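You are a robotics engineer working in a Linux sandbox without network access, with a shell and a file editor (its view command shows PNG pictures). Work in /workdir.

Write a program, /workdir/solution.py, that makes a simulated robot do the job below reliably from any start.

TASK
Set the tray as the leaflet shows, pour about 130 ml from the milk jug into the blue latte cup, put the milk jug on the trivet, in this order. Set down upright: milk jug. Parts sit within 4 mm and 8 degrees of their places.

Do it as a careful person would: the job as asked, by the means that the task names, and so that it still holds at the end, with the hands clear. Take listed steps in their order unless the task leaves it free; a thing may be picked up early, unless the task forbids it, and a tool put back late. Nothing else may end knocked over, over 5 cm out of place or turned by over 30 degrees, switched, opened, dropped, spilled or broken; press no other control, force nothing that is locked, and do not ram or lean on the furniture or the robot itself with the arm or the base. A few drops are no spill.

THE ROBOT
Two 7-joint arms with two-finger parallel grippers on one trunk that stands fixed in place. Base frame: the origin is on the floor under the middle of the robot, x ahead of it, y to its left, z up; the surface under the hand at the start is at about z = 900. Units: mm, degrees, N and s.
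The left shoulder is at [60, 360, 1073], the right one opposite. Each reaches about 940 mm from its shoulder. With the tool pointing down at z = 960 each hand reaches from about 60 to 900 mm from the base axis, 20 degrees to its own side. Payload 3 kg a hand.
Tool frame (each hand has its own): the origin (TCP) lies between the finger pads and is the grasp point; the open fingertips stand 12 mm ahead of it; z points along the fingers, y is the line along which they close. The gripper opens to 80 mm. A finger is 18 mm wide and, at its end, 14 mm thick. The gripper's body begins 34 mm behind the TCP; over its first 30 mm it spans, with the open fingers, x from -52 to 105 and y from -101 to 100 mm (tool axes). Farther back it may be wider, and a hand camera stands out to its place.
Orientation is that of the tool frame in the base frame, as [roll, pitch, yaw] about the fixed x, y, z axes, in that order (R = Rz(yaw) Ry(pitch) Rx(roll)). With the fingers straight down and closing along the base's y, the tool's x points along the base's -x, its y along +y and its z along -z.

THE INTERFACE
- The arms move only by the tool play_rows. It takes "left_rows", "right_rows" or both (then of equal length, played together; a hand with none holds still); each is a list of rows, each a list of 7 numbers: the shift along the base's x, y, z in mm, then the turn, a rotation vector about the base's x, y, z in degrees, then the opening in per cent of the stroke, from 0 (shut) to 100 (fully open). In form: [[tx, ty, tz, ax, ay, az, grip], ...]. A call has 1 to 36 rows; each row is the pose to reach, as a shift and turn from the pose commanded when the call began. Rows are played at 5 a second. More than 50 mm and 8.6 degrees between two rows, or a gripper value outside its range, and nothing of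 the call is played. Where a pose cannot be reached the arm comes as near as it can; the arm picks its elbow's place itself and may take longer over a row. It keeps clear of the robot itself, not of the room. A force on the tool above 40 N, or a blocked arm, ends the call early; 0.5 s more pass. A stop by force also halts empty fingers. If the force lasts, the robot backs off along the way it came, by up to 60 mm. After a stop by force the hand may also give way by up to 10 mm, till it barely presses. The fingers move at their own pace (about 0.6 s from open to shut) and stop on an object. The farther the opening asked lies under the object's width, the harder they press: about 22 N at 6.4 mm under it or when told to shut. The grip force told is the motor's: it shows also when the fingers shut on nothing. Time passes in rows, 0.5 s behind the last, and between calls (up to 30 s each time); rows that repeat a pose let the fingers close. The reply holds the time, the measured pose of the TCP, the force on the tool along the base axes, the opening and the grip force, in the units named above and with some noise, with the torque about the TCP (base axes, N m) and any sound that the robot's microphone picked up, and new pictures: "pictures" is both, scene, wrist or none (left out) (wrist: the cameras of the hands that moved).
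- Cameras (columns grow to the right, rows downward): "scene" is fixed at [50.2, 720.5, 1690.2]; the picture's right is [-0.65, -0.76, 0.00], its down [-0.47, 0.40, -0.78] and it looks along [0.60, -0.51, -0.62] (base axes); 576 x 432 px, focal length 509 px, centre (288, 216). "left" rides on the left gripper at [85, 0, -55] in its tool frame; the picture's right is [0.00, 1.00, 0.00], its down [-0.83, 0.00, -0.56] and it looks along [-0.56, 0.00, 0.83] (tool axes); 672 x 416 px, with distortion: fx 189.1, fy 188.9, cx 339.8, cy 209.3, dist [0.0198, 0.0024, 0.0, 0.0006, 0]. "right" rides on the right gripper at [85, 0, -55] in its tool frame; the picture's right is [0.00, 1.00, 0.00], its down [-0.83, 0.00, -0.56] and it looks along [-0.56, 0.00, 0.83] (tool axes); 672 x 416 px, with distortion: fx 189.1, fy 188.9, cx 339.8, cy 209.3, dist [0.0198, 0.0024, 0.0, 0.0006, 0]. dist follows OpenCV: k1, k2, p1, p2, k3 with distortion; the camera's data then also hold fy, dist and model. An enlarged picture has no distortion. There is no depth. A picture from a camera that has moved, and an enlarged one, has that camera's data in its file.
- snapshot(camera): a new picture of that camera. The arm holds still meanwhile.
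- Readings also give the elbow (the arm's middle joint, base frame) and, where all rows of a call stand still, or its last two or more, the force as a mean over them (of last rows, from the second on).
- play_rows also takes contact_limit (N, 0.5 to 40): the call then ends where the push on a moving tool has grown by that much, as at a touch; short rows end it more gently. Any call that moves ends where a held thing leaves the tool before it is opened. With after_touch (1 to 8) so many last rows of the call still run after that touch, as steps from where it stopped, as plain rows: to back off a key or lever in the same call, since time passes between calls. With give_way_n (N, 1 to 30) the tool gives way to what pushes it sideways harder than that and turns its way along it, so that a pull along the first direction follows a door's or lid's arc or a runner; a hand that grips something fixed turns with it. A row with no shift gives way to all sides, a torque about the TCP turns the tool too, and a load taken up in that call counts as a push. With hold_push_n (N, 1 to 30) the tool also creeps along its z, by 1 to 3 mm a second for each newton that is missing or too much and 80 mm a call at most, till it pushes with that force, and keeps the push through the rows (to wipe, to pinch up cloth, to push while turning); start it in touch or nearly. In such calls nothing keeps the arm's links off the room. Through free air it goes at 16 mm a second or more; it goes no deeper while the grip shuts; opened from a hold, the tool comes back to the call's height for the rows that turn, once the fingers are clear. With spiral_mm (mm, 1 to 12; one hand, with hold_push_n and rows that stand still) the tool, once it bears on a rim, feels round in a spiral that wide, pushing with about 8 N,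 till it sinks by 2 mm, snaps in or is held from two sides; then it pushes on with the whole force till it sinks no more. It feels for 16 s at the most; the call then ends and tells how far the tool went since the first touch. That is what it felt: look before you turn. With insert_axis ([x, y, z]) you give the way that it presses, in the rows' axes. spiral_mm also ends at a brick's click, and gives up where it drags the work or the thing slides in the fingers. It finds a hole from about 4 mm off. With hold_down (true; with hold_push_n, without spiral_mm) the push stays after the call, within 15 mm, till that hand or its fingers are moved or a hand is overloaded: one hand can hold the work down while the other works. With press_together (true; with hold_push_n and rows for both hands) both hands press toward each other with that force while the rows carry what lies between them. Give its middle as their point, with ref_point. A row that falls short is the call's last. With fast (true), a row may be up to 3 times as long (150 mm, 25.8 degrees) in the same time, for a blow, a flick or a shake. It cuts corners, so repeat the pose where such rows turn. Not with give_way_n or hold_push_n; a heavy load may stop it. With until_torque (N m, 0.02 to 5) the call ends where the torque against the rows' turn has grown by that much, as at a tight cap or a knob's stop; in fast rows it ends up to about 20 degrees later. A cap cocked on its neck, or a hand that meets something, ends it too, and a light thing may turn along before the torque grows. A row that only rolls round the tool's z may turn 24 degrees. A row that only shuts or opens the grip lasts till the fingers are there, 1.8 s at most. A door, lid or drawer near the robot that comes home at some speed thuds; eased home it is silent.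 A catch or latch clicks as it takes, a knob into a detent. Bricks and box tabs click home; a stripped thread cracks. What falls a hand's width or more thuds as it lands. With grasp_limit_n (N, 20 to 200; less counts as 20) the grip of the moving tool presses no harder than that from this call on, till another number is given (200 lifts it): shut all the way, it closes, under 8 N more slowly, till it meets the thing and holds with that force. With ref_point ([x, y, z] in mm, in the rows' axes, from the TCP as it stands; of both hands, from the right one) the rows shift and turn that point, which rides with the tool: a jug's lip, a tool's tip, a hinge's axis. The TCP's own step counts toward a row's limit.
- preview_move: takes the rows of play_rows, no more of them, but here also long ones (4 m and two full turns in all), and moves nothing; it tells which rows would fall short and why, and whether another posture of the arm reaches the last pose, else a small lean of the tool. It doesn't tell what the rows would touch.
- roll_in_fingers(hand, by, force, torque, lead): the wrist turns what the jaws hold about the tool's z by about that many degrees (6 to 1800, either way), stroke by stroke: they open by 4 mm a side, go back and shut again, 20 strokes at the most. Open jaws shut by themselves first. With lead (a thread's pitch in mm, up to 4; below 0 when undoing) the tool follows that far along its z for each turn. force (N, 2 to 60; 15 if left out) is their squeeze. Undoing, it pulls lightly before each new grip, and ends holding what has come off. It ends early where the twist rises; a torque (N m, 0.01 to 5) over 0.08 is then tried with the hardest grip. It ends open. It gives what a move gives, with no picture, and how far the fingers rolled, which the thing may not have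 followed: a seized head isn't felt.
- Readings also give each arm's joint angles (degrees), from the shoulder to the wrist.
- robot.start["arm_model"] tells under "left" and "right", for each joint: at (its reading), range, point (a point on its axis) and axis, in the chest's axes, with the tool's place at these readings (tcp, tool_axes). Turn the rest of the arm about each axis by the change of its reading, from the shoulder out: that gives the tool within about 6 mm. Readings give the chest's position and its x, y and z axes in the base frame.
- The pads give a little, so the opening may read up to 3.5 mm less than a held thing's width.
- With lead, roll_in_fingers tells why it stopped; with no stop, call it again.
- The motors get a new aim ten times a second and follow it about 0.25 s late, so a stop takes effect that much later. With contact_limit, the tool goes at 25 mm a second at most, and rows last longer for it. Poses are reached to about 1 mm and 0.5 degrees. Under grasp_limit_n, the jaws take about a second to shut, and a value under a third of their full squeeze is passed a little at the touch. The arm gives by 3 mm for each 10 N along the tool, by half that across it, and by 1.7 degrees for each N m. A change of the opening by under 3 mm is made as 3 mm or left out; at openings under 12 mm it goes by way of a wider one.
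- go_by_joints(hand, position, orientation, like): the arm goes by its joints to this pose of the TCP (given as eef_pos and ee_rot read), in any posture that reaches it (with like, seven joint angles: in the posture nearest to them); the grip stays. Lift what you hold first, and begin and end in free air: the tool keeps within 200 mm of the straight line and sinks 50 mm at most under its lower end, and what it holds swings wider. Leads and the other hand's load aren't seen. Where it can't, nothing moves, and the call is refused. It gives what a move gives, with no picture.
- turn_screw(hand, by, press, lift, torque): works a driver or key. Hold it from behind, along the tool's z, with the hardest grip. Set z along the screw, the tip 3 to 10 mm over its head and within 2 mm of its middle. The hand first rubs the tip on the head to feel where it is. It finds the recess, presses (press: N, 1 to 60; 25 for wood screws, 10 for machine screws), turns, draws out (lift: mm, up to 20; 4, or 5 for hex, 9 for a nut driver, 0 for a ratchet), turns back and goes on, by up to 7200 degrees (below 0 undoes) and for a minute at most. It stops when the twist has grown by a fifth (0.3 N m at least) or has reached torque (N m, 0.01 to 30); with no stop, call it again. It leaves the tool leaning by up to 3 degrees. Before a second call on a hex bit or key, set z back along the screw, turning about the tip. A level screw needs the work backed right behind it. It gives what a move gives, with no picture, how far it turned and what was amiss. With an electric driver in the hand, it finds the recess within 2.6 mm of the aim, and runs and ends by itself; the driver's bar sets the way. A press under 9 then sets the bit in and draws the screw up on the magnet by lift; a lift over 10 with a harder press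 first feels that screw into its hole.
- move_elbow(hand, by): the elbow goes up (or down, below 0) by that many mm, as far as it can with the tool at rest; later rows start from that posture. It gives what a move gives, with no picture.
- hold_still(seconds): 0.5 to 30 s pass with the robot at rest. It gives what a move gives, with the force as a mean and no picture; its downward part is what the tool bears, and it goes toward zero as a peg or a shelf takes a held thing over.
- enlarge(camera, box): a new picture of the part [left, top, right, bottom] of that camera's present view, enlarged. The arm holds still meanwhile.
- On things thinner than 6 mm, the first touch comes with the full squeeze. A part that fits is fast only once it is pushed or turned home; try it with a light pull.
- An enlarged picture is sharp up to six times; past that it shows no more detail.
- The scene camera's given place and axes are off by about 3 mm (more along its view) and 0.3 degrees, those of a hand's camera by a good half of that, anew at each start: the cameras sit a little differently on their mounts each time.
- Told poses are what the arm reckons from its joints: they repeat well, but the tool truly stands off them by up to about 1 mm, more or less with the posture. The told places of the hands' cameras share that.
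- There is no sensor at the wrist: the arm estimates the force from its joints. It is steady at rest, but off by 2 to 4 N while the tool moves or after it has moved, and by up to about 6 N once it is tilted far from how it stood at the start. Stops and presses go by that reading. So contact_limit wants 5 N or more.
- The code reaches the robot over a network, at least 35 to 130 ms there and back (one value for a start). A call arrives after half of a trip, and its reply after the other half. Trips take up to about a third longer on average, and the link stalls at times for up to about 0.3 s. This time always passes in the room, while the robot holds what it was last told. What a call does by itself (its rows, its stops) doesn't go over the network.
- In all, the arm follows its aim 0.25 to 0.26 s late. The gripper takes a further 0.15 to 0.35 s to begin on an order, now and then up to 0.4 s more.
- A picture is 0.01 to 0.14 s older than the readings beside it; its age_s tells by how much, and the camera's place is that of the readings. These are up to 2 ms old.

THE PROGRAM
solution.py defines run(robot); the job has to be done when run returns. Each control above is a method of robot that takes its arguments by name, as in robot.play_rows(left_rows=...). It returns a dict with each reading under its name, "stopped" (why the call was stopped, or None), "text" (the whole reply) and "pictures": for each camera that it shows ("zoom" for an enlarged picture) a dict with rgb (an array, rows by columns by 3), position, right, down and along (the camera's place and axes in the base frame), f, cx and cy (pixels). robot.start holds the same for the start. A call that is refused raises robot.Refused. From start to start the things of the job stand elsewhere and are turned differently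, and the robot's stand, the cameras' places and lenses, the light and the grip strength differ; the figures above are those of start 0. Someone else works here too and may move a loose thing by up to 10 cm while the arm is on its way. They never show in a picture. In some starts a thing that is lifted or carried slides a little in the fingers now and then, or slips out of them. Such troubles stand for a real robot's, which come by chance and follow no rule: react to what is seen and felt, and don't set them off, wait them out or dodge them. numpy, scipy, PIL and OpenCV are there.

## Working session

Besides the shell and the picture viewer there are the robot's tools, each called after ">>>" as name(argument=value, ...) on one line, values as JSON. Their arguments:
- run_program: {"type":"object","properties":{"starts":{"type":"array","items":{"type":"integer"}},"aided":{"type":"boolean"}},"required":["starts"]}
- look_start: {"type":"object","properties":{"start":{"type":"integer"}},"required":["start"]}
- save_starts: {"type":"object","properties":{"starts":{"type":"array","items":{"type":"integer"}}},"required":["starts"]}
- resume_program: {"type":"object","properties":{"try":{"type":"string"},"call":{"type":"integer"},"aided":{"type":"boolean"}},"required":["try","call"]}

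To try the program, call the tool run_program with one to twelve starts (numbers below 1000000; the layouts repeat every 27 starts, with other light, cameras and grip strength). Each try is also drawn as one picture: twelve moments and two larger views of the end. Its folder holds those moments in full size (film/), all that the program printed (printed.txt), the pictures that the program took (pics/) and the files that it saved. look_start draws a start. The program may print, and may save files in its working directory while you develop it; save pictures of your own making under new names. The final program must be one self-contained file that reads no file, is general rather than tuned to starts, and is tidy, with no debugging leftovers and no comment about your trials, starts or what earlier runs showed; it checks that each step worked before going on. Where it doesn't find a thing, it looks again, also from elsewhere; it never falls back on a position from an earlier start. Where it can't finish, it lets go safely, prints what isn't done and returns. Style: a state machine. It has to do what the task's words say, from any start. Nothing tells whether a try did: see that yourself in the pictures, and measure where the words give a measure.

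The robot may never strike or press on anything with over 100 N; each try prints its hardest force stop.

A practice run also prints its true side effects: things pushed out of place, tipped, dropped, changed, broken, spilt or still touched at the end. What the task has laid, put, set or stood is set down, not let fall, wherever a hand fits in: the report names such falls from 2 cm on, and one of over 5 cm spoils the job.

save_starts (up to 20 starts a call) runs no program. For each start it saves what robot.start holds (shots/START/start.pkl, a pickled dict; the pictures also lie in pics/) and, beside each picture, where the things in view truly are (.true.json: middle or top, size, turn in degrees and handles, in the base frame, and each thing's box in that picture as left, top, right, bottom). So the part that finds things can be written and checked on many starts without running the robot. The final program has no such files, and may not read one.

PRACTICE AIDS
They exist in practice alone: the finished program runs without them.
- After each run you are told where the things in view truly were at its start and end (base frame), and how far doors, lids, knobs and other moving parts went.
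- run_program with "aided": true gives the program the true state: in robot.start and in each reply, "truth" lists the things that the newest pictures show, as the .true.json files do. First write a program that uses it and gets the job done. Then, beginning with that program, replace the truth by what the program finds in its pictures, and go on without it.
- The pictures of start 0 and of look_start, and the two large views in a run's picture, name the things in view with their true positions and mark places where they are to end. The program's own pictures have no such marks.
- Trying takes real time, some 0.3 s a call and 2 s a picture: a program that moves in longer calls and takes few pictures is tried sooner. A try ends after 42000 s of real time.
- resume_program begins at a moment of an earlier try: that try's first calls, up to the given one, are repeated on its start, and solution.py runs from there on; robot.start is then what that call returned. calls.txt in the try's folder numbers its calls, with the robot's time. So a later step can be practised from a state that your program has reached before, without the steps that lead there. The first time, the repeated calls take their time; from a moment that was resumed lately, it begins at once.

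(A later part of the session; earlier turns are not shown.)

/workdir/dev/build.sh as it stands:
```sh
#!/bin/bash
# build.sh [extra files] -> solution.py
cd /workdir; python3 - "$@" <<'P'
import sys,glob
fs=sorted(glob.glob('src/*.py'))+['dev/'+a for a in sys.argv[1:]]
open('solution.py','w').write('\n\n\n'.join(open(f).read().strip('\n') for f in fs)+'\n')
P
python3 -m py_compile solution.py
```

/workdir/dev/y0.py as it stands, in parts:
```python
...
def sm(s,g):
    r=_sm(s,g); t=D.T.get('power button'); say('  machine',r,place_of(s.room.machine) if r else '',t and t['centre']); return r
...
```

```bash
cd /workdir; for s in 3 20 22; do echo "== $s"; sed -n '/look_for_crumbs/,$p' runs/025_start$s/dev.txt | cut -c1-170; done
```

```text
== 3
 54   70.6 look_for_crumbs trivet
 58   75.2   #47 track trivet lr True 0.60/0.32/0.60/0.32 moved 1.0 err [-1.3  0.4 -1.1] tilt 0.0/0 
 60   75.2   crumbs -64.49300416842368
 60   75.2 approach trivet right o 80.0 q [ 9 18  0 66  0 96  8]
 64   85.0   #50 track trivet r True 0.65/0.37/0.65/0.37 moved 0.7 err [-1.2  0.4 -1.8] tilt 0.8/0 
 66   87.5   #51 track trivet r True 0.61/0.27/0.59/0.26 moved 0.8 err [-0.5  0.4 -1.6] tilt 1.4/0 
 66   87.5 take trivet right o 24.3 q [22 42  2 73 -2 65 38]
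 69   91.5 carry trivet right o 24.3 q [21 45  2 74 -1 61 38]
 70   96.3   TRUTH MOVED trivet [748.0, -74.0, 904.0] [726.0, -32.0, 904.0] yaw -45.0 -42.0 tilt 0
 70   96.3 set_down trivet right o 24.0 q [24 45  2 74 -2 61 42]
 71   97.5 check trivet right o 24.3 q [24 42  2 73 -2 65 41]
 75  104.3   #53 track trivet lr True 0.62/0.34/0.62/0.34 moved 4.2 err [-2.3  0.2 -0.6] tilt 0.1/0 
 75  104.3 approach jug right o 24.3 q [12 15  1 70  0 95 12]
 79  113.5   #54 track jug r True 0.56/0.20/0.57/0.21 moved 1.6 err [-0.9  0.8  0.9] tilt 0.1/0 yaw -0.2 
 81  115.9   #55 track jug r True 0.60/0.24/0.61/0.25 moved 0.8 err [-0.4  1.4  0.4] tilt 0.3/0 yaw 0.2 
 81  115.9 take jug right o 40.3 q [ 27  37  15  71 -10  74 -24]
 84  121.9 carry jug right o 17.6 q [ 28  37  13  75  -8  69 -26]
 85  127.0 set_down jug right o 17.6 q [40 38  4 73 -2 69 41]
 87  129.8 check jug right o 27.8 q [40 37  4 69 -2 74 41]
 88  129.8   #56 track jug r True 0.60/0.21/0.60/0.21 moved 0.7 err [1.4 1.3 0.4] tilt 0.3/0 yaw 1.0 
 88  129.8 approach jug right o 27.8 q [40 37  4 69 -2 74 41]
 90  138.1   #57 track jug r True 0.58/0.28/0.60/0.30 moved 1.3 err [1.9 0.8 1.5] tilt 0.2/0 yaw 2.1 
 93  140.8   #58 track jug r True 0.59/0.29/0.59/0.29 moved 0.2 err [1.9 1.  1.5] tilt 0.2/0 yaw 2.0 
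 95  143.0   #59 track jug r True 0.59/0.29/0.60/0.30 moved 0.4 err [2.1 1.1 1.5] tilt 0.3/0 yaw 1.9 
 95  143.0 take jug right o 15.7 q [ 19  32   9 106 103  70  38]
100  150.1   #60 track jug r True 0.60/0.25/0.60/0.25 moved 1.3 err [2.5 0.8 1.3] tilt 3.2/4 yaw 1.1 held o=2.9
100  150.1 carry jug right o 2.9 q [ 20  32  10 104 104  67  42]
101  154.6 set_down jug right o 2.9 q [  8  32   2 104  90  87  42]
102  154.6   #61 track trivet r None  moved 0.0 err [-2.3  0.2 -0.6] tilt 0.1/0 
105  158.5   #63 track trivet lr True 0.58/0.18/0.58/0.18 moved 1.2 err [-1.2  0.6 -0.7] tilt 3.3/0 
107  158.5   #65 track jug lr True 0.56/0.25/0.56/0.25 moved 0.6 err [1.8 0.8 0.6] tilt 0.4/1 yaw 0.4 held o=2.9
109  164.1   stopped: stopped in row 2 (right hand): the force on the tool changed by as much as was asked; the commanded pose now lies on the row's line, as far along as
112  168.1 check jug right o 15.7 q [  5  35   0 102  86  91  41]
114  168.1   #67 track trivet lr True 0.57/0.16/0.58/0.17 moved 0.2 err [-1.4  0.6 -0.7] tilt 3.9/0 
116  168.1   #69 track jug lr True 0.57/0.28/0.59/0.30 moved 1.7 err [1.8 1.1 0.8] tilt 0.5/0 yaw 0.4 
116  168.1   placed jug True [0.3 1.5 0.  0.5] TRUE [ 0.7 -3.1  0. ] yaw 0.0 tilt 0
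120  177.2   #71 track trivet lr True 0.57/0.15/0.57/0.15 moved 0.6 err [-1.8  0.4 -1.2] tilt 2.3/0 
122  177.2   #73 track jug lr True 0.57/0.29/0.57/0.29 moved 1.0 err [0.5 0.4 0.4] tilt 0.5/0 yaw 0.5 
122  177.2   placed jug True [1.1 1.6 0.  0.5] TRUE [ 0.7 -3.1  0. ] yaw 0.0 tilt 0
127  198.8   #75 track trivet lr True 0.57/0.15/0.56/0.15 moved 0.2 err [-1.9  0.3 -1.1] tilt 0.2/0 
129  198.8   #77 track jug lr True 0.58/0.30/0.58/0.30 moved 0.2 err [0.2 0.6 0.5] tilt 0.5/0 yaw 0.5 
129  198.8   placed jug True [1.2 1.7 0.  0.5] TRUE [ 0.7 -3.1  0. ] yaw 0.0 tilt 0
129  198.8 finish None
135  216.4 end cpu 81
== 20
 62   90.8 look_for_crumbs trivet
 66  103.2   #53 track trivet lr True 0.56/0.28/0.61/0.33 moved 1.8 err [ 1.8  0.2 -2. ] tilt 2.3/0 
 68  103.2   crumbs -117.26652122594321
 68  103.2 approach trivet right o 80.0 q [  0  26  17  59 -11  81 -76]
 72  117.1   #56 track trivet r True 0.64/0.36/0.64/0.36 moved 2.4 err [-0.4  0.5 -2.2] tilt 1.5/0 
 74  120.2   #57 track trivet r True 0.63/0.34/0.63/0.35 moved 0.3 err [-0.3  0.6 -2.5] tilt 0.2/0 
 74  120.2 take trivet right o 24.2 q [  -1   46   23   81  -37   29 -150]
 76  123.5 carry trivet right o 24.1 q [   0   52   22   76  -38   29 -150]
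 77  128.1   TRUTH MOVED trivet [897.0, -123.0, 906.0] [908.0, -79.0, 904.0] yaw -156.0 -156.0 tilt 0
 77  128.1 set_down trivet right o 24.2 q [   5   57   21   66  -37   33 -150]
 78  129.3 check trivet right o 24.2 q [   4   50   22   73  -37   33 -149]
 82  139.5   #59 track trivet lr True 0.61/0.33/0.61/0.33 moved 1.2 err [0.8 0.2 0.2] tilt 0.4/0 
 82  139.5 approach jug left o 80.0 q [  24   10   -2   91  -14   51 -152]
 86  149.7   #60 track jug l True 0.62/0.34/0.63/0.35 moved 2.0 err [ 1.1  2.6 -0.1] tilt 0.3/0 yaw 0.0 
 88  153.0   #61 track jug l True 0.65/0.31/0.59/0.27 moved 0.9 err [1.1 2.8 0.8] tilt 0.3/0 yaw 0.1 
 88  153.0 take jug left o 40.0 q [ 27  42  -3  62   2  76 -94]
 92  159.8 carry jug left o 17.9 q [ 27  42  -3  66   2  72 -94]
 93  164.4 set_down jug left o 17.9 q [  18   30    5   86   -3   64 -154]
 95  167.1 check jug left o 27.9 q [  18   29    6   83   -3   69 -154]
 96  167.1   #62 track jug l True 0.68/0.34/0.68/0.34 moved 1.2 err [1.9 1.1 0.7] tilt 0.2/0 yaw 0.6 
 96  167.1 approach jug right o 24.2 q [-10 -49   1 131   1  98  -9]
100  180.0   #63 track jug r True 0.57/0.29/0.58/0.30 moved 3.3 err [ 0.2 -1.6 -0.1] tilt 0.3/0 yaw 1.1 
102  182.8   #64 track jug r True 0.58/0.29/0.60/0.30 moved 2.7 err [ 2.2 -0.  -0.5] tilt 0.2/0 yaw 1.4 
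105  185.5   #65 track jug r True 0.55/0.25/0.55/0.25 moved 1.1 err [ 2.7  0.7 -0.7] tilt 0.1/0 yaw 1.4 
107  187.9   #66 track jug r True 0.56/0.26/0.56/0.26 moved 0.5 err [ 3.   0.7 -0.6] tilt 0.3/0 yaw 1.2 
107  187.9 take jug right o 16.2 q [14 44  7 87 96 74 48]
112  195.1   #67 track jug r True 0.55/0.22/0.54/0.22 moved 1.6 err [ 2.6  0.8 -1.5] tilt 3.4/4 yaw 1.1 held o=2.9
112  195.1 carry jug right o 2.9 q [16 44  8 86 96 71 50]
113  200.9 set_down jug right o 2.9 q [ 7 52  3 71 97 71 54]
114  200.9   #68 track trivet r None  moved 0.0 err [0.8 0.2 0.2] tilt 0.4/0 
117  207.9   #70 track trivet lr True 0.56/0.15/0.59/0.16 moved 0.7 err [1.4 0.1 0.2] tilt 3.1/0 
119  207.9   #72 track jug lr True 0.57/0.25/0.57/0.25 moved 1.5 err [ 2.4 -0.5  0.1] tilt 0.4/0 yaw 0.6 held o=2.9
122  214.8   stopped: stopped in row 2 (right hand): the force on the tool changed by as much as was asked; the commanded pose now lies on the row's line, as far along as
125  218.8 check jug right o 15.9 q [ 4 52  1 74 98 76 50]
127  218.8   #74 track trivet lr True 0.57/0.14/0.57/0.14 moved 0.4 err [1.2 0.5 0.2] tilt 3.7/0 
129  218.8   #76 track jug lr True 0.50/0.21/0.54/0.25 moved 1.5 err [ 2.5 -0.6 -0.3] tilt 0.4/0 yaw 0.4 
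129  218.8   placed jug True [1.  0.4 0.  0.4] TRUE [-0.3 -0.2  0. ] yaw 0.0 tilt 0
134  232.9   #78 track trivet lr True 0.52/0.13/0.54/0.13 moved 1.0 err [ 0.6  0.9 -0.1] tilt 1.3/0 
136  232.9   #80 track jug lr True 0.56/0.28/0.57/0.29 moved 1.8 err [ 2.7 -0.6  0.7] tilt 0.6/0 yaw 0.3 
136  232.9   placed jug True [2.1 0.9 0.  0.6] TRUE [-0.3 -0.2  0. ] yaw 0.0 tilt 0
141  255.1   #82 track trivet lr True 0.53/0.13/0.52/0.12 moved 0.2 err [ 0.6  1.1 -0.2] tilt 0.9/0 
143  255.1   #84 track jug lr True 0.55/0.27/0.56/0.28 moved 0.7 err [ 2.7 -0.3  1.3] tilt 0.6/0 yaw 0.3 
143  255.1   placed jug True [2.  1.6 0.  0.6] TRUE [-0.3 -0.2  0. ] yaw 0.0 tilt 0
143  255.1 finish None
149  277.9 end cpu 97
== 22
 50   77.3 look_for_crumbs trivet
 54   82.5   #43 track trivet lr True 0.60/0.32/0.60/0.32 moved 0.8 err [-0.5  0.6 -0.2] tilt 0.2/0 
 56   82.5   crumbs -86.92851818522406
 56   82.5 approach trivet right o 80.0 q [ 2 22  2 60 -1 98  4]
 60   92.6   #46 track trivet r True 0.63/0.35/0.64/0.36 moved 0.9 err [-1.1  0.1 -0.6] tilt 0.8/0 
 62   95.1   #47 track trivet r True 0.58/0.25/0.58/0.24 moved 1.5 err [ 0.1  0.6 -1.4] tilt 0.7/0 
 62   95.1 take trivet right o 24.2 q [15 42  6 73 -4 65 18]
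 65   99.2 carry trivet right o 24.2 q [15 45  5 74 -4 61 18]
 66  103.8   TRUTH MOVED trivet [765.0, -123.0, 904.0] [760.0, -79.0, 904.0] yaw -41.0 -34.0 tilt 0
 66  103.8 set_down trivet right o 24.1 q [18 48  6 69 -4 64 22]
 67  105.0 check trivet right o 24.2 q [18 46  6 68 -4 67 21]
 71  111.9   #49 track trivet lr True 0.60/0.32/0.61/0.33 moved 3.7 err [-0.8  0.3 -0.1] tilt 0.2/0 
 71  111.9 approach jug right o 24.2 q [ 6 22  2 59 -1 98  8]
 75  121.2   #50 track jug r True 0.61/0.22/0.62/0.23 moved 1.4 err [0.1 2.3 0.8] tilt 0.6/0 yaw 0.1 
 77  123.6   #51 track jug r True 0.58/0.23/0.58/0.22 moved 0.4 err [0.3 2.2 1. ] tilt 0.5/0 yaw 0.3 
 77  123.6 take jug right o 40.2 q [ 22  31  17  81  -9  70 -22]
 81  130.3 carry jug right o 17.8 q [ 21  32  17  84 -10  65 -22]
 82  134.9 set_down jug right o 17.8 q [33 32  9 82 -5 66 40]
 84  137.8 check jug right o 27.8 q [33 31  9 79 -5 70 40]
 85  137.8   #52 track jug r True 0.62/0.23/0.63/0.23 moved 0.8 err [1.  1.  1.3] tilt 0.1/0 yaw 0.3 
 85  137.8 approach jug right o 27.8 q [33 31  9 79 -5 70 40]
 87  146.2   #53 track jug r True 0.61/0.31/0.62/0.32 moved 1.3 err [2.1 0.4 1.4] tilt 0.2/0 yaw 0.9 
 90  148.9   #54 track jug r True 0.60/0.30/0.60/0.30 moved 0.9 err [2.8 1.  1.3] tilt 0.1/0 yaw 1.3 
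 92  151.1   #55 track jug r True 0.59/0.29/0.59/0.29 moved 0.4 err [3.1 1.  1.1] tilt 0.2/0 yaw 1.2 
 92  151.1 take jug right o 15.8 q [ 13  30  12 111 101  72  37]
 97  158.1   #56 track jug r True 0.56/0.22/0.58/0.24 moved 0.7 err [ 2.5 -0.   1.1] tilt 3.6/4 yaw 1.1 held o=2.8
 97  158.1 carry jug right o 2.8 q [ 14  30  13 108 101  69  41]
 98  162.7 set_down jug right o 2.8 q [ 2 37  3 95 85 92 46]
 99  162.7   #57 track trivet r None  moved 0.0 err [-0.8  0.3 -0.1] tilt 0.2/0 
102  166.7   #59 track trivet lr True 0.57/0.17/0.58/0.18 moved 0.7 err [-0.4  0.1 -0.2] tilt 3.3/0 
104  166.7   #61 track jug lr True 0.56/0.25/0.57/0.25 moved 0.9 err [2.8 0.4 1.1] tilt 0.7/1 yaw 0.5 held o=2.8
106  172.4   stopped: stopped in row 2 (right hand): the force on the tool changed by as much as was asked; the commanded pose now lies on the row's line, as far along as
109  176.5 check jug right o 15.8 q [-1 41  2 92 81 95 44]
111  176.5   #63 track trivet lr True 0.57/0.16/0.58/0.17 moved 0.4 err [-0.3 -0.3 -0.2] tilt 4.2/0 
113  176.5   #65 track jug lr True 0.57/0.28/0.59/0.30 moved 1.6 err [2.  0.9 0.7] tilt 0.4/0 yaw -0.0 
113  176.5   placed jug True [0.9 1.  0.  0.4] TRUE [ 0.4 -2.1  0. ] yaw 0.0 tilt 0
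117  185.4   #67 track trivet lr True 0.54/0.14/0.54/0.14 moved 0.7 err [-0.7  0.1 -0.6] tilt 2.5/0 
119  185.4   #69 track jug lr True 0.55/0.27/0.55/0.27 moved 0.8 err [1.2 0.6 0.7] tilt 0.5/0 yaw -0.1 
119  185.4   placed jug True [0.4 1.4 0.  0.5] TRUE [ 0.4 -2.1  0. ] yaw 0.0 tilt 0
124  207.3   #71 track trivet lr True 0.55/0.14/0.56/0.15 moved 0.8 err [-0.1 -0.4 -0.8] tilt 3.9/0 
126  207.3   #73 track jug lr True 0.55/0.27/0.55/0.27 moved 1.0 err [1.3 0.7 0.9] tilt 0.5/0 yaw -0.1 
126  207.3   placed jug True [1.2 1.7 0.  0.5] TRUE [ 0.4 -2.1  0. ] yaw 0.0 tilt 0
126  207.3 finish None
132  224.4 end cpu 88
```

```bash
cd /workdir && bash dev/build.sh y0.py
cat > dev/sm.sh <<'E'
#!/bin/bash
# sm.sh RUN : short summary of each try
for d in /workdir/runs/$1_start*; do echo "== $(basename $d) $(tail -1 $d/dev.txt) | $(tail -1 $d/printed.txt)"
grep -E "SETBACK|BUG|TRUTH MOVED|crumbs -?[0-9]|Traceback" $d/dev.txt | cut -c1-150
grep placed $d/dev.txt | awk '{a[$4]=$0} END{for(k in a) print a[k]}' | sed -E 's/.*placed ([a-z]+) ([A-Za-z]+) .*TRUE (.*) yaw (.*) tilt (.*)/\1\3y\4 t\5/; s/ +/ /g; s/\[ /[/' | sort | tr '\n' ';'; echo
grep " level " $d/dev.txt | tail -1 | cut -c1-100; done
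E
chmod +x dev/sm.sh
```

```text
(no output)
```

>>> run_program(starts=[27,28,29,30,31,33], aided=true)

```text
start 27: the program ran to its end; ended at 590 s after 377 calls; force stops 0; side effects: none; picture: runs/026_start27/film.png
truly, at the start (base frame, mm): serving board middle [594.0, 73.0, 908.0], turned -93.0 degrees; latte saucer middle [707.0, -218.0, 920.0], turned 81.0 degrees; blue latte cup middle [776.0, 134.0, 932.0], turned 110.0 degrees; biscuit dish middle [632.0, -361.0, 921.0], turned 99.0 degrees; sugar dish middle [577.0, -162.0, 919.0], turned -8.0 degrees; almond biscuit middle [615.0, -465.0, 916.0], turned -100.0 degrees; sugar lump middle [725.0, -440.0, 918.0], turned -141.0 degrees; latte spoon middle [553.0, -261.0, 923.0], turned -90.0 degrees; milk jug middle [765.0, -14.0, 955.0], turned -118.0 degrees; trivet middle [898.0, -185.0, 904.0], turned -176.0 degrees; crockery board middle [635.0, -302.0, 909.0], turned -90.0 degrees; dose dial middle [893.0, 131.0, 1176.0], turned to 60.0 degrees (shut 0.0, open 60.0); grind button middle [896.0, 174.0, 1168.0], slid to -0.0 (shut 0.0, open 2.0); power button middle [902.0, 174.0, 1192.0], slid to -0.0 (shut 0.0, open 2.0); program button middle [899.0, 86.0, 1180.0], slid to -0.0 (shut 0.0, open 2.0); one-cup button middle [899.0, 55.0, 1180.0], slid to -0.0 (shut 0.0, open 2.0)
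truly, at the end (base frame, mm): serving board middle [594.0, 73.0, 908.0], turned -93.0 degrees; latte saucer middle [598.0, 151.0, 921.0], turned 83.0 degrees; blue latte cup middle [600.0, 168.0, 951.0], turned 87.0 degrees; biscuit dish middle [625.0, 24.0, 922.0], turned 124.0 degrees; sugar dish middle [622.0, -49.0, 920.0], turned 4.0 degrees; almond biscuit middle [625.0, 25.0, 929.0], turned 74.0 degrees; sugar lump middle [620.0, -49.0, 927.0], turned -96.0 degrees; latte spoon middle [537.0, -3.0, 915.0], turned -94.0 degrees; milk jug middle [890.0, -179.0, 963.0], turned 146.0 degrees; trivet middle [898.0, -185.0, 904.0], turned -176.0 degrees; crockery board middle [635.0, -302.0, 909.0], turned -90.0 degrees; dose dial middle [893.0, 131.0, 1176.0], turned to 60.0 degrees (shut 0.0, open 60.0); grind button middle [896.0, 174.0, 1168.0], slid to -0.0 (shut 0.0, open 2.0); power button middle [902.0, 174.0, 1192.0], slid to -0.0 (shut 0.0, open 2.0); program button middle [899.0, 86.0, 1180.0], slid to -0.0 (shut 0.0, open 2.0); one-cup button middle [899.0, 55.0, 1180.0], slid to -0.0 (shut 0.0, open 2.0)
truly, parts that move: dose dial turns from 0 (shut) to 60 (open) degrees: 60 at the start, 60 to 60 on the way, 60 at the end; grind button slides from 0 (shut) to 2 (open) mm: -0 at the start, -0 to -0 on the way, -0 at the end; power button slides from 0 (shut) to 2 (open) mm: -0 at the start, -0 to -0 on the way, -0 at the end; program button slides from 0 (shut) to 2 (open) mm: -0 at the start, -0 to -0 on the way, -0 at the end; one-cup button slides from 0 (shut) to 2 (open) mm: -0 at the start, -0 to -0 on the way, -0 at the end; two-cup button slides from 0 (shut) to 2 (open) mm: -0 at the start, -0 to -0 on the way, -0 at the end; steam wand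 turns from 0 (shut) to 45 (open) degrees: -0 at the start, -0 to -0 on the way, -0 at the end; top coffee cabinet drawer slides from 0 (shut) to 475 (open) mm: 0 at the start, 0 to 0 on the way, 0 at the end
Done, with 129 ml of milk.

start 28: the program ran to its end; ended at 625 s after 429 calls; force stops 0; side effects: none; picture: runs/026_start28/film.png
truly, at the start (base frame, mm): serving board middle [551.0, 275.0, 908.0], turned -90.0 degrees; latte saucer middle [624.0, -42.0, 920.0], turned -95.0 degrees; blue latte cup middle [726.0, 334.0, 932.0], turned 110.0 degrees; biscuit dish middle [672.0, -238.0, 921.0], turned -81.0 degrees; sugar dish middle [459.0, -162.0, 919.0], turned 9.0 degrees; almond biscuit middle [567.0, -254.0, 920.0], turned -68.0 degrees; sugar lump middle [531.0, -165.0, 918.0], turned -125.0 degrees; latte spoon middle [502.0, -64.0, 923.0], turned -95.0 degrees; milk jug middle [710.0, 179.0, 955.0], turned -104.0 degrees; trivet middle [808.0, 24.0, 904.0], turned -93.0 degrees; crockery board middle [580.0, -110.0, 909.0], turned -95.0 degrees; dose dial middle [843.0, 331.0, 1176.0], turned to 60.0 degrees (shut 0.0, open 60.0); grind button middle [846.0, 374.0, 1168.0], slid to -0.0 (shut 0.0, open 2.0); power button middle [852.0, 374.0, 1192.0], slid to -0.0 (shut 0.0, open 2.0); program button middle [849.0, 286.0, 1180.0], slid to -0.0 (shut 0.0, open 2.0); one-cup button middle [849.0, 255.0, 1180.0], slid to -0.0 (shut 0.0, open 2.0)
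truly, at the end (base frame, mm): serving board middle [551.0, 275.0, 908.0], turned -90.0 degrees; latte saucer middle [550.0, 352.0, 921.0], turned -85.0 degrees; blue latte cup middle [551.0, 370.0, 951.0], turned 91.0 degrees; biscuit dish middle [586.0, 227.0, 922.0], turned -84.0 degrees; sugar dish middle [586.0, 152.0, 920.0], turned 77.0 degrees; almond biscuit middle [586.0, 226.0, 929.0], turned -22.0 degrees; sugar lump middle [584.0, 151.0, 927.0], turned -90.0 degrees; latte spoon middle [499.0, 196.0, 915.0], turned -90.0 degrees; milk jug middle [795.0, 32.0, 963.0], turned 150.0 degrees; trivet middle [808.0, 24.0, 904.0], turned -93.0 degrees; crockery board middle [581.0, -111.0, 909.0], turned -95.0 degrees; dose dial middle [843.0, 331.0, 1176.0], turned to 60.0 degrees (shut 0.0, open 60.0); grind button middle [846.0, 374.0, 1168.0], slid to -0.0 (shut 0.0, open 2.0); power button middle [852.0, 374.0, 1192.0], slid to -0.0 (shut 0.0, open 2.0); program button middle [849.0, 286.0, 1180.0], slid to -0.0 (shut 0.0, open 2.0); one-cup button middle [849.0, 255.0, 1180.0], slid to -0.0 (shut 0.0, open 2.0)
truly, parts that move: dose dial turns from 0 (shut) to 60 (open) degrees: 60 at the start, 60 to 60 on the way, 60 at the end; grind button slides from 0 (shut) to 2 (open) mm: -0 at the start, -0 to -0 on the way, -0 at the end; power button slides from 0 (shut) to 2 (open) mm: -0 at the start, -0 to -0 on the way, -0 at the end; program button slides from 0 (shut) to 2 (open) mm: -0 at the start, -0 to -0 on the way, -0 at the end; one-cup button slides from 0 (shut) to 2 (open) mm: -0 at the start, -0 to -0 on the way, -0 at the end; two-cup button slides from 0 (shut) to 2 (open) mm: -0 at the start, -0 to -0 on the way, -0 at the end; steam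 wand turns from 0 (shut) to 45 (open) degrees: -0 at the start, -0 to -0 on the way, -0 at the end; top coffee cabinet drawer slides from 0 (shut) to 475 (open) mm: 0 at the start, 0 to 0 on the way, 0 at the end
latte saucer: the right arm was stopped: stopped in row 4 (right hand): the held thing left the tool; the commanded pose is now the measured one
sugar lump: the left arm was stopped: stopped in row 4 (left hand): the held thing left the tool; the commanded pose is now the measured one
Done, with 125 ml of milk.

start 29: the program ran to its end; ended at 706 s after 527 calls; force stops 0; side effects: none; picture: runs/026_start29/film.png
truly, at the start (base frame, mm): serving board middle [445.0, 214.0, 908.0], turned -92.0 degrees; latte saucer middle [534.0, -75.0, 920.0], turned -93.0 degrees; blue latte cup middle [626.0, 284.0, 932.0], turned 110.0 degrees; biscuit dish middle [599.0, -217.0, 921.0], turned 119.0 degrees; sugar dish middle [476.0, -200.0, 919.0], turned -93.0 degrees; almond biscuit middle [462.0, -306.0, 917.0], turned 21.0 degrees; sugar lump middle [347.0, -308.0, 908.0], turned -138.0 degrees; latte spoon middle [412.0, -100.0, 923.0], turned -93.0 degrees; milk jug middle [615.0, 136.0, 955.0], turned -118.0 degrees; trivet middle [719.0, -27.0, 904.0], turned -84.0 degrees; power button middle [752.0, 324.0, 1192.0], slid to -0.0 (shut 0.0, open 2.0); grind button middle [746.0, 324.0, 1168.0], slid to -0.0 (shut 0.0, open 2.0); dose dial middle [743.0, 281.0, 1176.0], turned to 60.0 degrees (shut 0.0, open 60.0); program button middle [749.0, 236.0, 1180.0], slid to -0.0 (shut 0.0, open 2.0); one-cup button middle [749.0, 205.0, 1180.0], slid to -0.0 (shut 0.0, open 2.0); two-cup button middle [749.0, 174.0, 1180.0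], slid to -0.0 (shut 0.0, open 2.0)
truly, at the end (base frame, mm): serving board middle [445.0, 214.0, 908.0], turned -92.0 degrees; latte saucer middle [449.0, 292.0, 921.0], turned -37.0 degrees; blue latte cup middle [450.0, 309.0, 951.0], turned 87.0 degrees; biscuit dish middle [478.0, 165.0, 922.0], turned 180.0 degrees; sugar dish middle [474.0, 92.0, 920.0], turned -82.0 degrees; almond biscuit middle [477.0, 165.0, 929.0], turned 86.0 degrees; sugar lump middle [347.0, -308.0, 908.0], turned -138.0 degrees; latte spoon middle [388.0, 137.0, 915.0], turned -92.0 degrees; milk jug middle [707.0, -26.0, 963.0], turned 167.0 degrees; trivet middle [719.0, -27.0, 904.0], turned -84.0 degrees; power button middle [752.0, 324.0, 1192.0], slid to -0.0 (shut 0.0, open 2.0); grind button middle [746.0, 324.0, 1168.0], slid to -0.0 (shut 0.0, open 2.0); dose dial middle [743.0, 281.0, 1176.0], turned to 60.0 degrees (shut 0.0, open 60.0); program button middle [749.0, 236.0, 1180.0], slid to -0.0 (shut 0.0, open 2.0); one-cup button middle [749.0, 205.0, 1180.0], slid to -0.0 (shut 0.0, open 2.0); two-cup button middle [749.0, 174.0, 1180.0], slid to -0.0 (shut 0.0, open 2.0)
truly, parts that move: power button slides from 0 (shut) to 2 (open) mm: -0 at the start, -0 to -0 on the way, -0 at the end; grind button slides from 0 (shut) to 2 (open) mm: -0 at the start, -0 to -0 on the way, -0 at the end; dose dial turns from 0 (shut) to 60 (open) degrees: 60 at the start, 60 to 60 on the way, 60 at the end; program button slides from 0 (shut) to 2 (open) mm: -0 at the start, -0 to -0 on the way, -0 at the end; one-cup button slides from 0 (shut) to 2 (open) mm: -0 at the start, -0 to -0 on the way, -0 at the end; two-cup button slides from 0 (shut) to 2 (open) mm: -0 at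 the start, -0 to -0 on the way, -0 at the end; steam wand turns from 0 (shut) to 45 (open) degrees: -0 at the start, -0 to -0 on the way, -0 at the end; top coffee cabinet drawer slides from 0 (shut) to 475 (open) mm: 0 at the start, 0 to 0 on the way, 0 at the end
latte saucer: the latte saucer is not where it was
biscuit dish: the biscuit dish doesn't sit right
sugar lump: the sugar lump is not where it was
sugar lump: the sugar lump is not where it was
sugar lump: the sugar lump is not where it was
sugar lump: the sugar lump leaves no room for that grasp
sugar lump: there is no way to take the sugar lump
sugar lump: the sugar lump is not where it was
Not done: the sugar lump is not in its place

start 30: the program ran to its end; ended at 711 s after 494 calls; force stops 0; side effects: serving biscuit broken; picture: runs/026_start30/film.png
truly, at the start (base frame, mm): serving board middle [485.0, 225.0, 908.0], turned -92.0 degrees; latte saucer middle [560.0, -66.0, 920.0], turned -90.0 degrees; blue latte cup middle [666.0, 290.0, 932.0], turned 104.0 degrees; biscuit dish middle [596.0, -301.0, 918.0], turned -113.0 degrees; sugar dish middle [652.0, -205.0, 915.0], turned -84.0 degrees; almond biscuit middle [466.0, -304.0, 915.0], turned -118.0 degrees; sugar lump middle [461.0, -206.0, 918.0], turned 119.0 degrees; latte spoon middle [440.0, -97.0, 923.0], turned -90.0 degrees; milk jug middle [666.0, 127.0, 955.0], turned -113.0 degrees; trivet middle [747.0, -74.0, 904.0], turned -46.0 degrees; crockery board middle [522.0, -138.0, 909.0], turned -90.0 degrees; dose dial middle [793.0, 281.0, 1176.0], turned to 60.0 degrees (shut 0.0, open 60.0); program button middle [799.0, 236.0, 1180.0], slid to -0.0 (shut 0.0, open 2.0); power button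 middle [802.0, 324.0, 1192.0], slid to -0.0 (shut 0.0, open 2.0); one-cup button middle [799.0, 205.0, 1180.0], slid to -0.0 (shut 0.0, open 2.0); grind button middle [796.0, 324.0, 1168.0], slid to -0.0 (shut 0.0, open 2.0)
truly, at the end (base frame, mm): serving board middle [485.0, 225.0, 908.0], turned -92.0 degrees; latte saucer middle [487.0, 303.0, 921.0], turned -42.0 degrees; blue latte cup middle [488.0, 321.0, 951.0], turned 88.0 degrees; biscuit dish middle [518.0, 176.0, 922.0], turned -36.0 degrees; sugar dish middle [516.0, 103.0, 920.0], turned -38.0 degrees; almond biscuit middle [7793.0, -36856.0, -59991.0], turned -125.0 degrees; sugar lump middle [516.0, 104.0, 927.0], turned 179.0 degrees; latte spoon middle [431.0, 149.0, 915.0], turned -95.0 degrees; milk jug middle [719.0, -29.0, 963.0], turned 168.0 degrees; trivet middle [730.0, -33.0, 904.0], turned -43.0 degrees; crockery board middle [527.0, -140.0, 909.0], turned -90.0 degrees; dose dial middle [793.0, 281.0, 1176.0], turned to 60.0 degrees (shut 0.0, open 60.0); program button middle [799.0, 236.0, 1180.0], slid to -0.0 (shut 0.0, open 2.0); power button middle [802.0, 324.0, 1192.0], slid to -0.0 (shut 0.0, open 2.0); one-cup button middle [799.0, 205.0, 1180.0], slid to -0.0 (shut 0.0, open 2.0); grind button middle [796.0, 324.0, 1168.0], slid to -0.0 (shut 0.0, open 2.0)
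truly, parts that move: dose dial turns from 0 (shut) to 60 (open) degrees: 60 at the start, 60 to 60 on the way, 60 at the end; program button slides from 0 (shut) to 2 (open) mm: -0 at the start, -0 to -0 on the way, -0 at the end; power button slides from 0 (shut) to 2 (open) mm: -0 at the start, -0 to -0 on the way, -0 at the end; one-cup button slides from 0 (shut) to 2 (open) mm: -0 at the start, -0 to -0 on the way, -0 at the end; grind button slides from 0 (shut) to 2 (open) mm: -0 at the start, -0 to -0 on the way, -0 at the end; two-cup button slides from 0 (shut) to 2 (open) mm: -0 at the start, -0 to -0 on the way, -0 at the end; steam wand turns from 0 (shut) to 45 (open) degrees: -0 at the start, -0 to -0 on the way, -0 at the end; steam dial turns from 0 (shut) to 60 (open) degrees: 0 at the start, 0 to 0 on the way, 0 at the end
almond biscuit: the right arm was stopped: stopped in row 3 (right hand): the held thing left the tool; the commanded pose is now the measured one
almond biscuit: the almond biscuit is not where it was
almond biscuit: the almond biscuit is not where it was
almond biscuit: there is no way to take the almond biscuit
almond biscuit: the almond biscuit is not where it was
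almond biscuit: the almond biscuit is not where it was
latte spoon: the fingers met something beside the latte spoon
latte spoon: the fingers met something beside the latte spoon
milk jug: only 120 ml are in the cup
milk jug: only 119 ml are in the cup
Not done: the almond biscuit is not in its place

start 31: the program ran to its end; ended at 645 s after 413 calls; force stops 0; side effects: none; picture: runs/026_start31/film.png
truly, at the start (base frame, mm): serving board middle [545.0, 176.0, 908.0], turned -89.0 degrees; latte saucer middle [648.0, -140.0, 920.0], turned -159.0 degrees; blue latte cup middle [725.0, 233.0, 932.0], turned 106.0 degrees; biscuit dish middle [656.0, -269.0, 921.0], turned -85.0 degrees; sugar dish middle [569.0, -327.0, 919.0], turned 155.0 degrees; almond biscuit middle [681.0, -346.0, 920.0], turned -93.0 degrees; sugar lump middle [514.0, -99.0, 918.0], turned 118.0 degrees; latte spoon middle [494.0, -185.0, 923.0], turned -85.0 degrees; milk jug middle [715.0, 87.0, 955.0], turned -118.0 degrees; trivet middle [856.0, -96.0, 904.0], turned 101.0 degrees; grind button middle [846.0, 274.0, 1168.0], slid to -0.0 (shut 0.0, open 2.0); power button middle [852.0, 274.0, 1192.0], slid to -0.0 (shut 0.0, open 2.0); dose dial middle [843.0, 231.0, 1176.0], turned to 60.0 degrees (shut 0.0, open 60.0); program button middle [849.0, 186.0, 1180.0], slid to -0.0 (shut 0.0, open 2.0); one-cup button middle [849.0, 155.0, 1180.0], slid to -0.0 (shut 0.0, open 2.0); two-cup button middle [849.0, 124.0, 1180.0], slid to -0.0 (shut 0.0, open 2.0)
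truly, at the end (base frame, mm): serving board middle [545.0, 176.0, 908.0], turned -89.0 degrees; latte saucer middle [543.0, 254.0, 921.0], turned -122.0 degrees; blue latte cup middle [542.0, 271.0, 951.0], turned 91.0 degrees; biscuit dish middle [580.0, 128.0, 922.0], turned -19.0 degrees; sugar dish middle [580.0, 54.0, 920.0], turned -173.0 degrees; almond biscuit middle [579.0, 130.0, 929.0], turned -31.0 degrees; sugar lump middle [583.0, 54.0, 927.0], turned 91.0 degrees; latte spoon middle [495.0, 97.0, 915.0], turned -91.0 degrees; milk jug middle [847.0, -47.0, 963.0], turned 151.0 degrees; trivet middle [856.0, -54.0, 904.0], turned 101.0 degrees; grind button middle [846.0, 274.0, 1168.0], slid to -0.0 (shut 0.0, open 2.0); power button middle [852.0, 274.0, 1192.0], slid to -0.0 (shut 0.0, open 2.0); dose dial middle [843.0, 231.0, 1176.0], turned to 60.0 degrees (shut 0.0, open 60.0); program button middle [849.0, 186.0, 1180.0], slid to -0.0 (shut 0.0, open 2.0); one-cup button middle [849.0, 155.0, 1180.0], slid to -0.0 (shut 0.0, open 2.0); two-cup button middle [849.0, 124.0, 1180.0], slid to -0.0 (shut 0.0, open 2.0)
truly, parts that move: grind button slides from 0 (shut) to 2 (open) mm: -0 at the start, -0 to -0 on the way, -0 at the end; power button slides from 0 (shut) to 2 (open) mm: -0 at the start, -0 to -0 on the way, -0 at the end; dose dial turns from 0 (shut) to 60 (open) degrees: 60 at the start, 60 to 60 on the way, 60 at the end; program button slides from 0 (shut) to 2 (open) mm: -0 at the start, -0 to -0 on the way, -0 at the end; one-cup button slides from 0 (shut) to 2 (open) mm: -0 at the start, -0 to -0 on the way, -0 at the end; two-cup button slides from 0 (shut) to 2 (open) mm: -0 at the start, -0 to -0 on the way, -0 at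 the end; steam wand turns from 0 (shut) to 45 (open) degrees: -0 at the start, -0 to -0 on the way, -0 at the end; top coffee cabinet drawer slides from 0 (shut) to 475 (open) mm: 0 at the start, 0 to 0 on the way, 0 at the end
biscuit dish: the biscuit dish is not where it was
Done, with 134 ml of milk.

start 33: the program ran to its end; ended at 650 s after 409 calls; force stops 0; side effects: none; picture: runs/026_start33/film.png
truly, at the start (base frame, mm): serving board middle [605.0, 110.0, 908.0], turned -90.0 degrees; latte saucer middle [712.0, -182.0, 920.0], turned 95.0 degrees; blue latte cup middle [776.0, 184.0, 932.0], turned 110.0 degrees; biscuit dish middle [521.0, -103.0, 921.0], turned -1.0 degrees; sugar dish middle [525.0, -413.0, 915.0], turned -150.0 degrees; almond biscuit middle [624.0, -299.0, 920.0], turned 46.0 degrees; sugar lump middle [753.0, -368.0, 918.0], turned 178.0 degrees; latte spoon middle [558.0, -206.0, 923.0], turned -87.0 degrees; milk jug middle [765.0, 37.0, 955.0], turned -118.0 degrees; trivet middle [893.0, -134.0, 904.0], turned -91.0 degrees; dose dial middle [893.0, 181.0, 1176.0], turned to 60.0 degrees (shut 0.0, open 60.0); program button middle [899.0, 136.0, 1180.0], slid to -0.0 (shut 0.0, open 2.0); power button middle [902.0, 224.0, 1192.0], slid to -0.0 (shut 0.0, open 2.0); crockery board middle [642.0, -243.0, 909.0], turned -87.0 degrees; grind button middle [896.0, 224.0, 1168.0], slid to -0.0 (shut 0.0, open 2.0); one-cup button middle [899.0, 105.0, 1180.0], slid to -0.0 (shut 0.0, open 2.0)
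truly, at the end (base frame, mm): serving board middle [605.0, 110.0, 908.0], turned -90.0 degrees; latte saucer middle [605.0, 187.0, 921.0], turned 80.0 degrees; blue latte cup middle [606.0, 204.0, 951.0], turned 90.0 degrees; biscuit dish middle [639.0, 62.0, 922.0], turned 29.0 degrees; sugar dish middle [544.0, -479.0, 909.0], turned -141.0 degrees; almond biscuit middle [640.0, 62.0, 929.0], turned 67.0 degrees; sugar lump middle [753.0, -368.0, 918.0], turned 178.0 degrees; latte spoon middle [554.0, 29.0, 915.0], turned -90.0 degrees; milk jug middle [884.0, -128.0, 963.0], turned 150.0 degrees; trivet middle [893.0, -134.0, 904.0], turned -91.0 degrees; dose dial middle [893.0, 181.0, 1176.0], turned to 60.0 degrees (shut 0.0, open 60.0); program button middle [899.0, 136.0, 1180.0], slid to -0.0 (shut 0.0, open 2.0); power button middle [902.0, 224.0, 1192.0], slid to -0.0 (shut 0.0, open 2.0); crockery board middle [642.0, -243.0, 909.0], turned -87.0 degrees; grind button middle [896.0, 224.0, 1168.0], slid to -0.0 (shut 0.0, open 2.0); one-cup button middle [899.0, 105.0, 1180.0], slid to -0.0 (shut 0.0, open 2.0)
truly, parts that move: dose dial turns from 0 (shut) to 60 (open) degrees: 60 at the start, 60 to 60 on the way, 60 at the end; program button slides from 0 (shut) to 2 (open) mm: -0 at the start, -0 to -0 on the way, -0 at the end; power button slides from 0 (shut) to 2 (open) mm: -0 at the start, -0 to -0 on the way, -0 at the end; grind button slides from 0 (shut) to 2 (open) mm: -0 at the start, -0 to -0 on the way, -0 at the end; one-cup button slides from 0 (shut) to 2 (open) mm: -0 at the start, -0 to -0 on the way, -0 at the end; two-cup button slides from 0 (shut) to 2 (open) mm: -0 at the start, -0 to -0 on the way, -0 at the end; steam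 dial turns from 0 (shut) to 60 (open) degrees: 0 at the start, 0 to 0 on the way, 0 at the end; steam wand turns from 0 (shut) to 45 (open) degrees: -0 at the start, -0 to -0 on the way, -0 at the end
sugar dish: the sugar dish is not in the fingers
sugar dish: the right arm was stopped: stopped in row 1 (right hand): the held thing left the tool; the commanded pose is now the measured one
sugar dish: the sugar dish is out of the hand's sight
sugar dish: the sugar dish is out of the hand's sight
sugar dish: the sugar dish is out of the hand's sight
sugar dish: the sugar dish is out of the hand's sight
Not done: the sugar dish is not in its place; the sugar lump is not in its place
```

```bash
cd /workdir && bash dev/sm.sh 026
```

```text
== 026_start27 377  589.6 end cpu 214 | Done, with 129 ml of milk.
biscuit[-1. -0.1 0.5]y0.0 t0;blue[-1.6 0.3 -0.5]y0.0 t0;cup[-0.4 -1.1 0. ]y0.0 t0;green[-0.7 -0.5 0. ]y0.0 t0;jug[-0.9 -0.6 0. ]y0.0 t0;lump[0.1 -2. 0.5]y-3.0 t0;saucer[-0.1 -0.1 -0.5]y0.0 t0;spoon[-1.1 -0.9 0. ]y-1.0 t0;
327  498.2   #161 level 46.05 clear 0.301 milk 129.2 tilt 0.4 true tilt 1 o 2.8
== 026_start28 429  624.7 end cpu 225 | Done, with 125 ml of milk.
 64  100.6   TRUTH MOVED saucer [624.0, -42.0, 920.0] [626.0, -44.0, 921.0] yaw -95.0 -97.0 tilt 1
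 65  101.8 SETBACK the right arm was stopped: stopped in row 4 (right hand): the held thing left the tool; the commanded pose is now the measured one 
194  294.1 SETBACK the left arm was stopped: stopped in row 4 (left hand): the held thing left the tool; the commanded pose is now the measured one 
biscuit[1. 0. 0.5]y0.0 t0;blue[1. 1. -0.5]y0.0 t0;cup[0.5 -1.3 0. ]y1.0 t0;green[0. 1. 0.]y0.0 t0;jug[-3.5 -5.2 0. ]y0.0 t0;lump[1. -2. 0.5]y0.0 t0;saucer[1. -1. -0.5]y0.0 t0;spoon[-1. 0. 0.]y0.0 t0;
378  537.3   #179 level 45.40 clear 0.360 milk 125.1 tilt 0.3 true tilt 1 o 2.9
== 026_start29 527  705.5 end cpu 275 | Not done: the sugar lump is not in its place
 59   88.5   TRUTH MOVED saucer [534.0, -75.0, 920.0] [516.0, -100.0, 920.0] yaw -93.0 -93.0 tilt 0
 60   88.5 SETBACK the latte saucer is not where it was 
136  198.1 SETBACK the biscuit dish doesn't sit right 
221  317.2 SETBACK the sugar lump is not where it was 
275  370.1 SETBACK the sugar lump is not where it was 
307  403.9 SETBACK the sugar lump is not where it was 
309  406.3 SETBACK the sugar lump leaves no room for that grasp 
311  413.0 SETBACK there is no way to take the sugar lump 
328  435.7 SETBACK the sugar lump is not where it was 
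biscuit[0. -1. 0.5]y0.0 t0;blue[-1.1 -0.8 -0.5]y0.0 t0;cup[-0.5 -0.1 0. ]y-1.0 t0;green[-0.2 0.7 0. ]y0.0 t0;jug[1.1 -3.2 0. ]y0.0 t0;saucer[-0.1 1.3 -0.5]y0.0 t0;spoon[-1.1 -2.3 0. ]y0.0 t0;
479  629.6   #252 level 46.27 clear 0.270 milk 129.5 tilt 0.1 true tilt 1 o 2.9
== 026_start30 494  711.1 end cpu 233 | Not done: the almond biscuit is not in its place
119  181.4 SETBACK the right arm was stopped: stopped in row 3 (right hand): the held thing left the tool; the commanded pose is now the measured one 
131  201.3 SETBACK the almond biscuit is not where it was 
138  208.1 SETBACK the almond biscuit is not where it was 
141  214.2 SETBACK there is no way to take the almond biscuit 
172  249.6   TRUTH MOVED lump [461.0, -205.0, 918.0] [463.0, -210.0, 918.0] yaw 119.0 120.0 tilt 0
172  249.6   TRUTH MOVED spoon [440.0, -97.0, 923.0] [441.0, -101.0, 923.0] yaw -90.0 -89.0 tilt 0
172  249.6 SETBACK the almond biscuit is not where it was 
184  272.2 SETBACK the almond biscuit is not where it was 
241  356.6 SETBACK the fingers met something beside the latte spoon 
249  365.0 SETBACK the fingers met something beside the latte spoon 
303  447.6   crumbs -65.901740078432
313  469.1   TRUTH MOVED trivet [748.0, -74.0, 905.0] [730.0, -33.0, 904.0] yaw -45.0 -43.0 tilt 0
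408  585.8 SETBACK only 120 ml are in the cup 
426  608.5 SETBACK only 119 ml are in the cup 
blue[-1.2 1.2 -0.5]y0.0 t0;cup[0.5 -0.4 0. ]y0.0 t0;green[-0.2 0.7 0. ]y0.0 t0;jug[-2.1 -2.3 0. ]y0.0 t0;lump[-1. -0. 0.5]y1.0 t0;saucer[-0. -0.7 -0.5]y0.0 t0;spoon[-2.2 0.7 0. ]y-3.0 t0;
446  632.2   #211 level 45.32 clear 0.301 milk 124.2 tilt 0.5 true tilt 1 o 2.8
== 026_start31 413  645.0 end cpu 216 | Done, with 134 ml of milk.
 84  142.1   TRUTH MOVED green [656.0, -269.0, 921.0] [581.0, -250.0, 921.0] yaw -85.0 -85.0 tilt 0
 85  142.1 SETBACK the biscuit dish is not where it was 
251  401.1   crumbs -114.68166129503517
261  426.2   TRUTH MOVED trivet [856.0, -96.0, 904.0] [856.0, -54.0, 904.0] yaw 101.0 101.0 tilt 0
biscuit[-2. -1. 0.5]y0.0 t0;blue[0.6 -1.1 -0.5]y0.0 t0;cup[-0.5 0.7 0. ]y0.0 t0;green[0.6 0.2 0. ]y0.0 t0;jug[-2.7 -1.1 0. ]y0.0 t0;lump[0.1 3. 0.5]y0.0 t0;saucer[-0. -0.6 -0.5]y0.0 t0;spoon[-1.9 0.6 0. ]y-2.0 t0;
363  559.6   #173 level 47.00 clear 0.256 milk 134.3 tilt 0.4 true tilt 1 o 2.7
== 026_start33 409  649.9 end cpu 226 | Not done: the sugar dish is not in its place; the sugar lump is not in its place
142  230.9 SETBACK the sugar dish is not in the fingers 
143  231.7 SETBACK the right arm was stopped: stopped in row 1 (right hand): the held thing left the tool; the commanded pose is now the measured one 
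200  338.6   TRUTH MOVED blue [522.0, -422.0, 909.0] [544.0, -479.0, 909.0] yaw -138.0 -141.0 tilt 0
204  341.3 SETBACK the sugar dish is out of the hand's sight 
210  349.8 SETBACK the sugar dish is out of the hand's sight 
215  356.1 SETBACK the sugar dish is out of the hand's sight 
220  362.9 SETBACK the sugar dish is out of the hand's sight 
biscuit[0. 1. 0.5]y0.0 t0;cup[-0.5 -1. 0. ]y-0.0 t0;green[0. 0. 0.]y0.0 t0;jug[-1.5 -1.2 0. ]y0.0 t0;saucer[1. 0. -0.5]y0.0 t0;spoon[1. 1. 0.]y0.0 t0;
362  559.9   #178 level 46.21 clear 0.272 milk 129.3 tilt 0.1 true tilt 1 o 2.7
```

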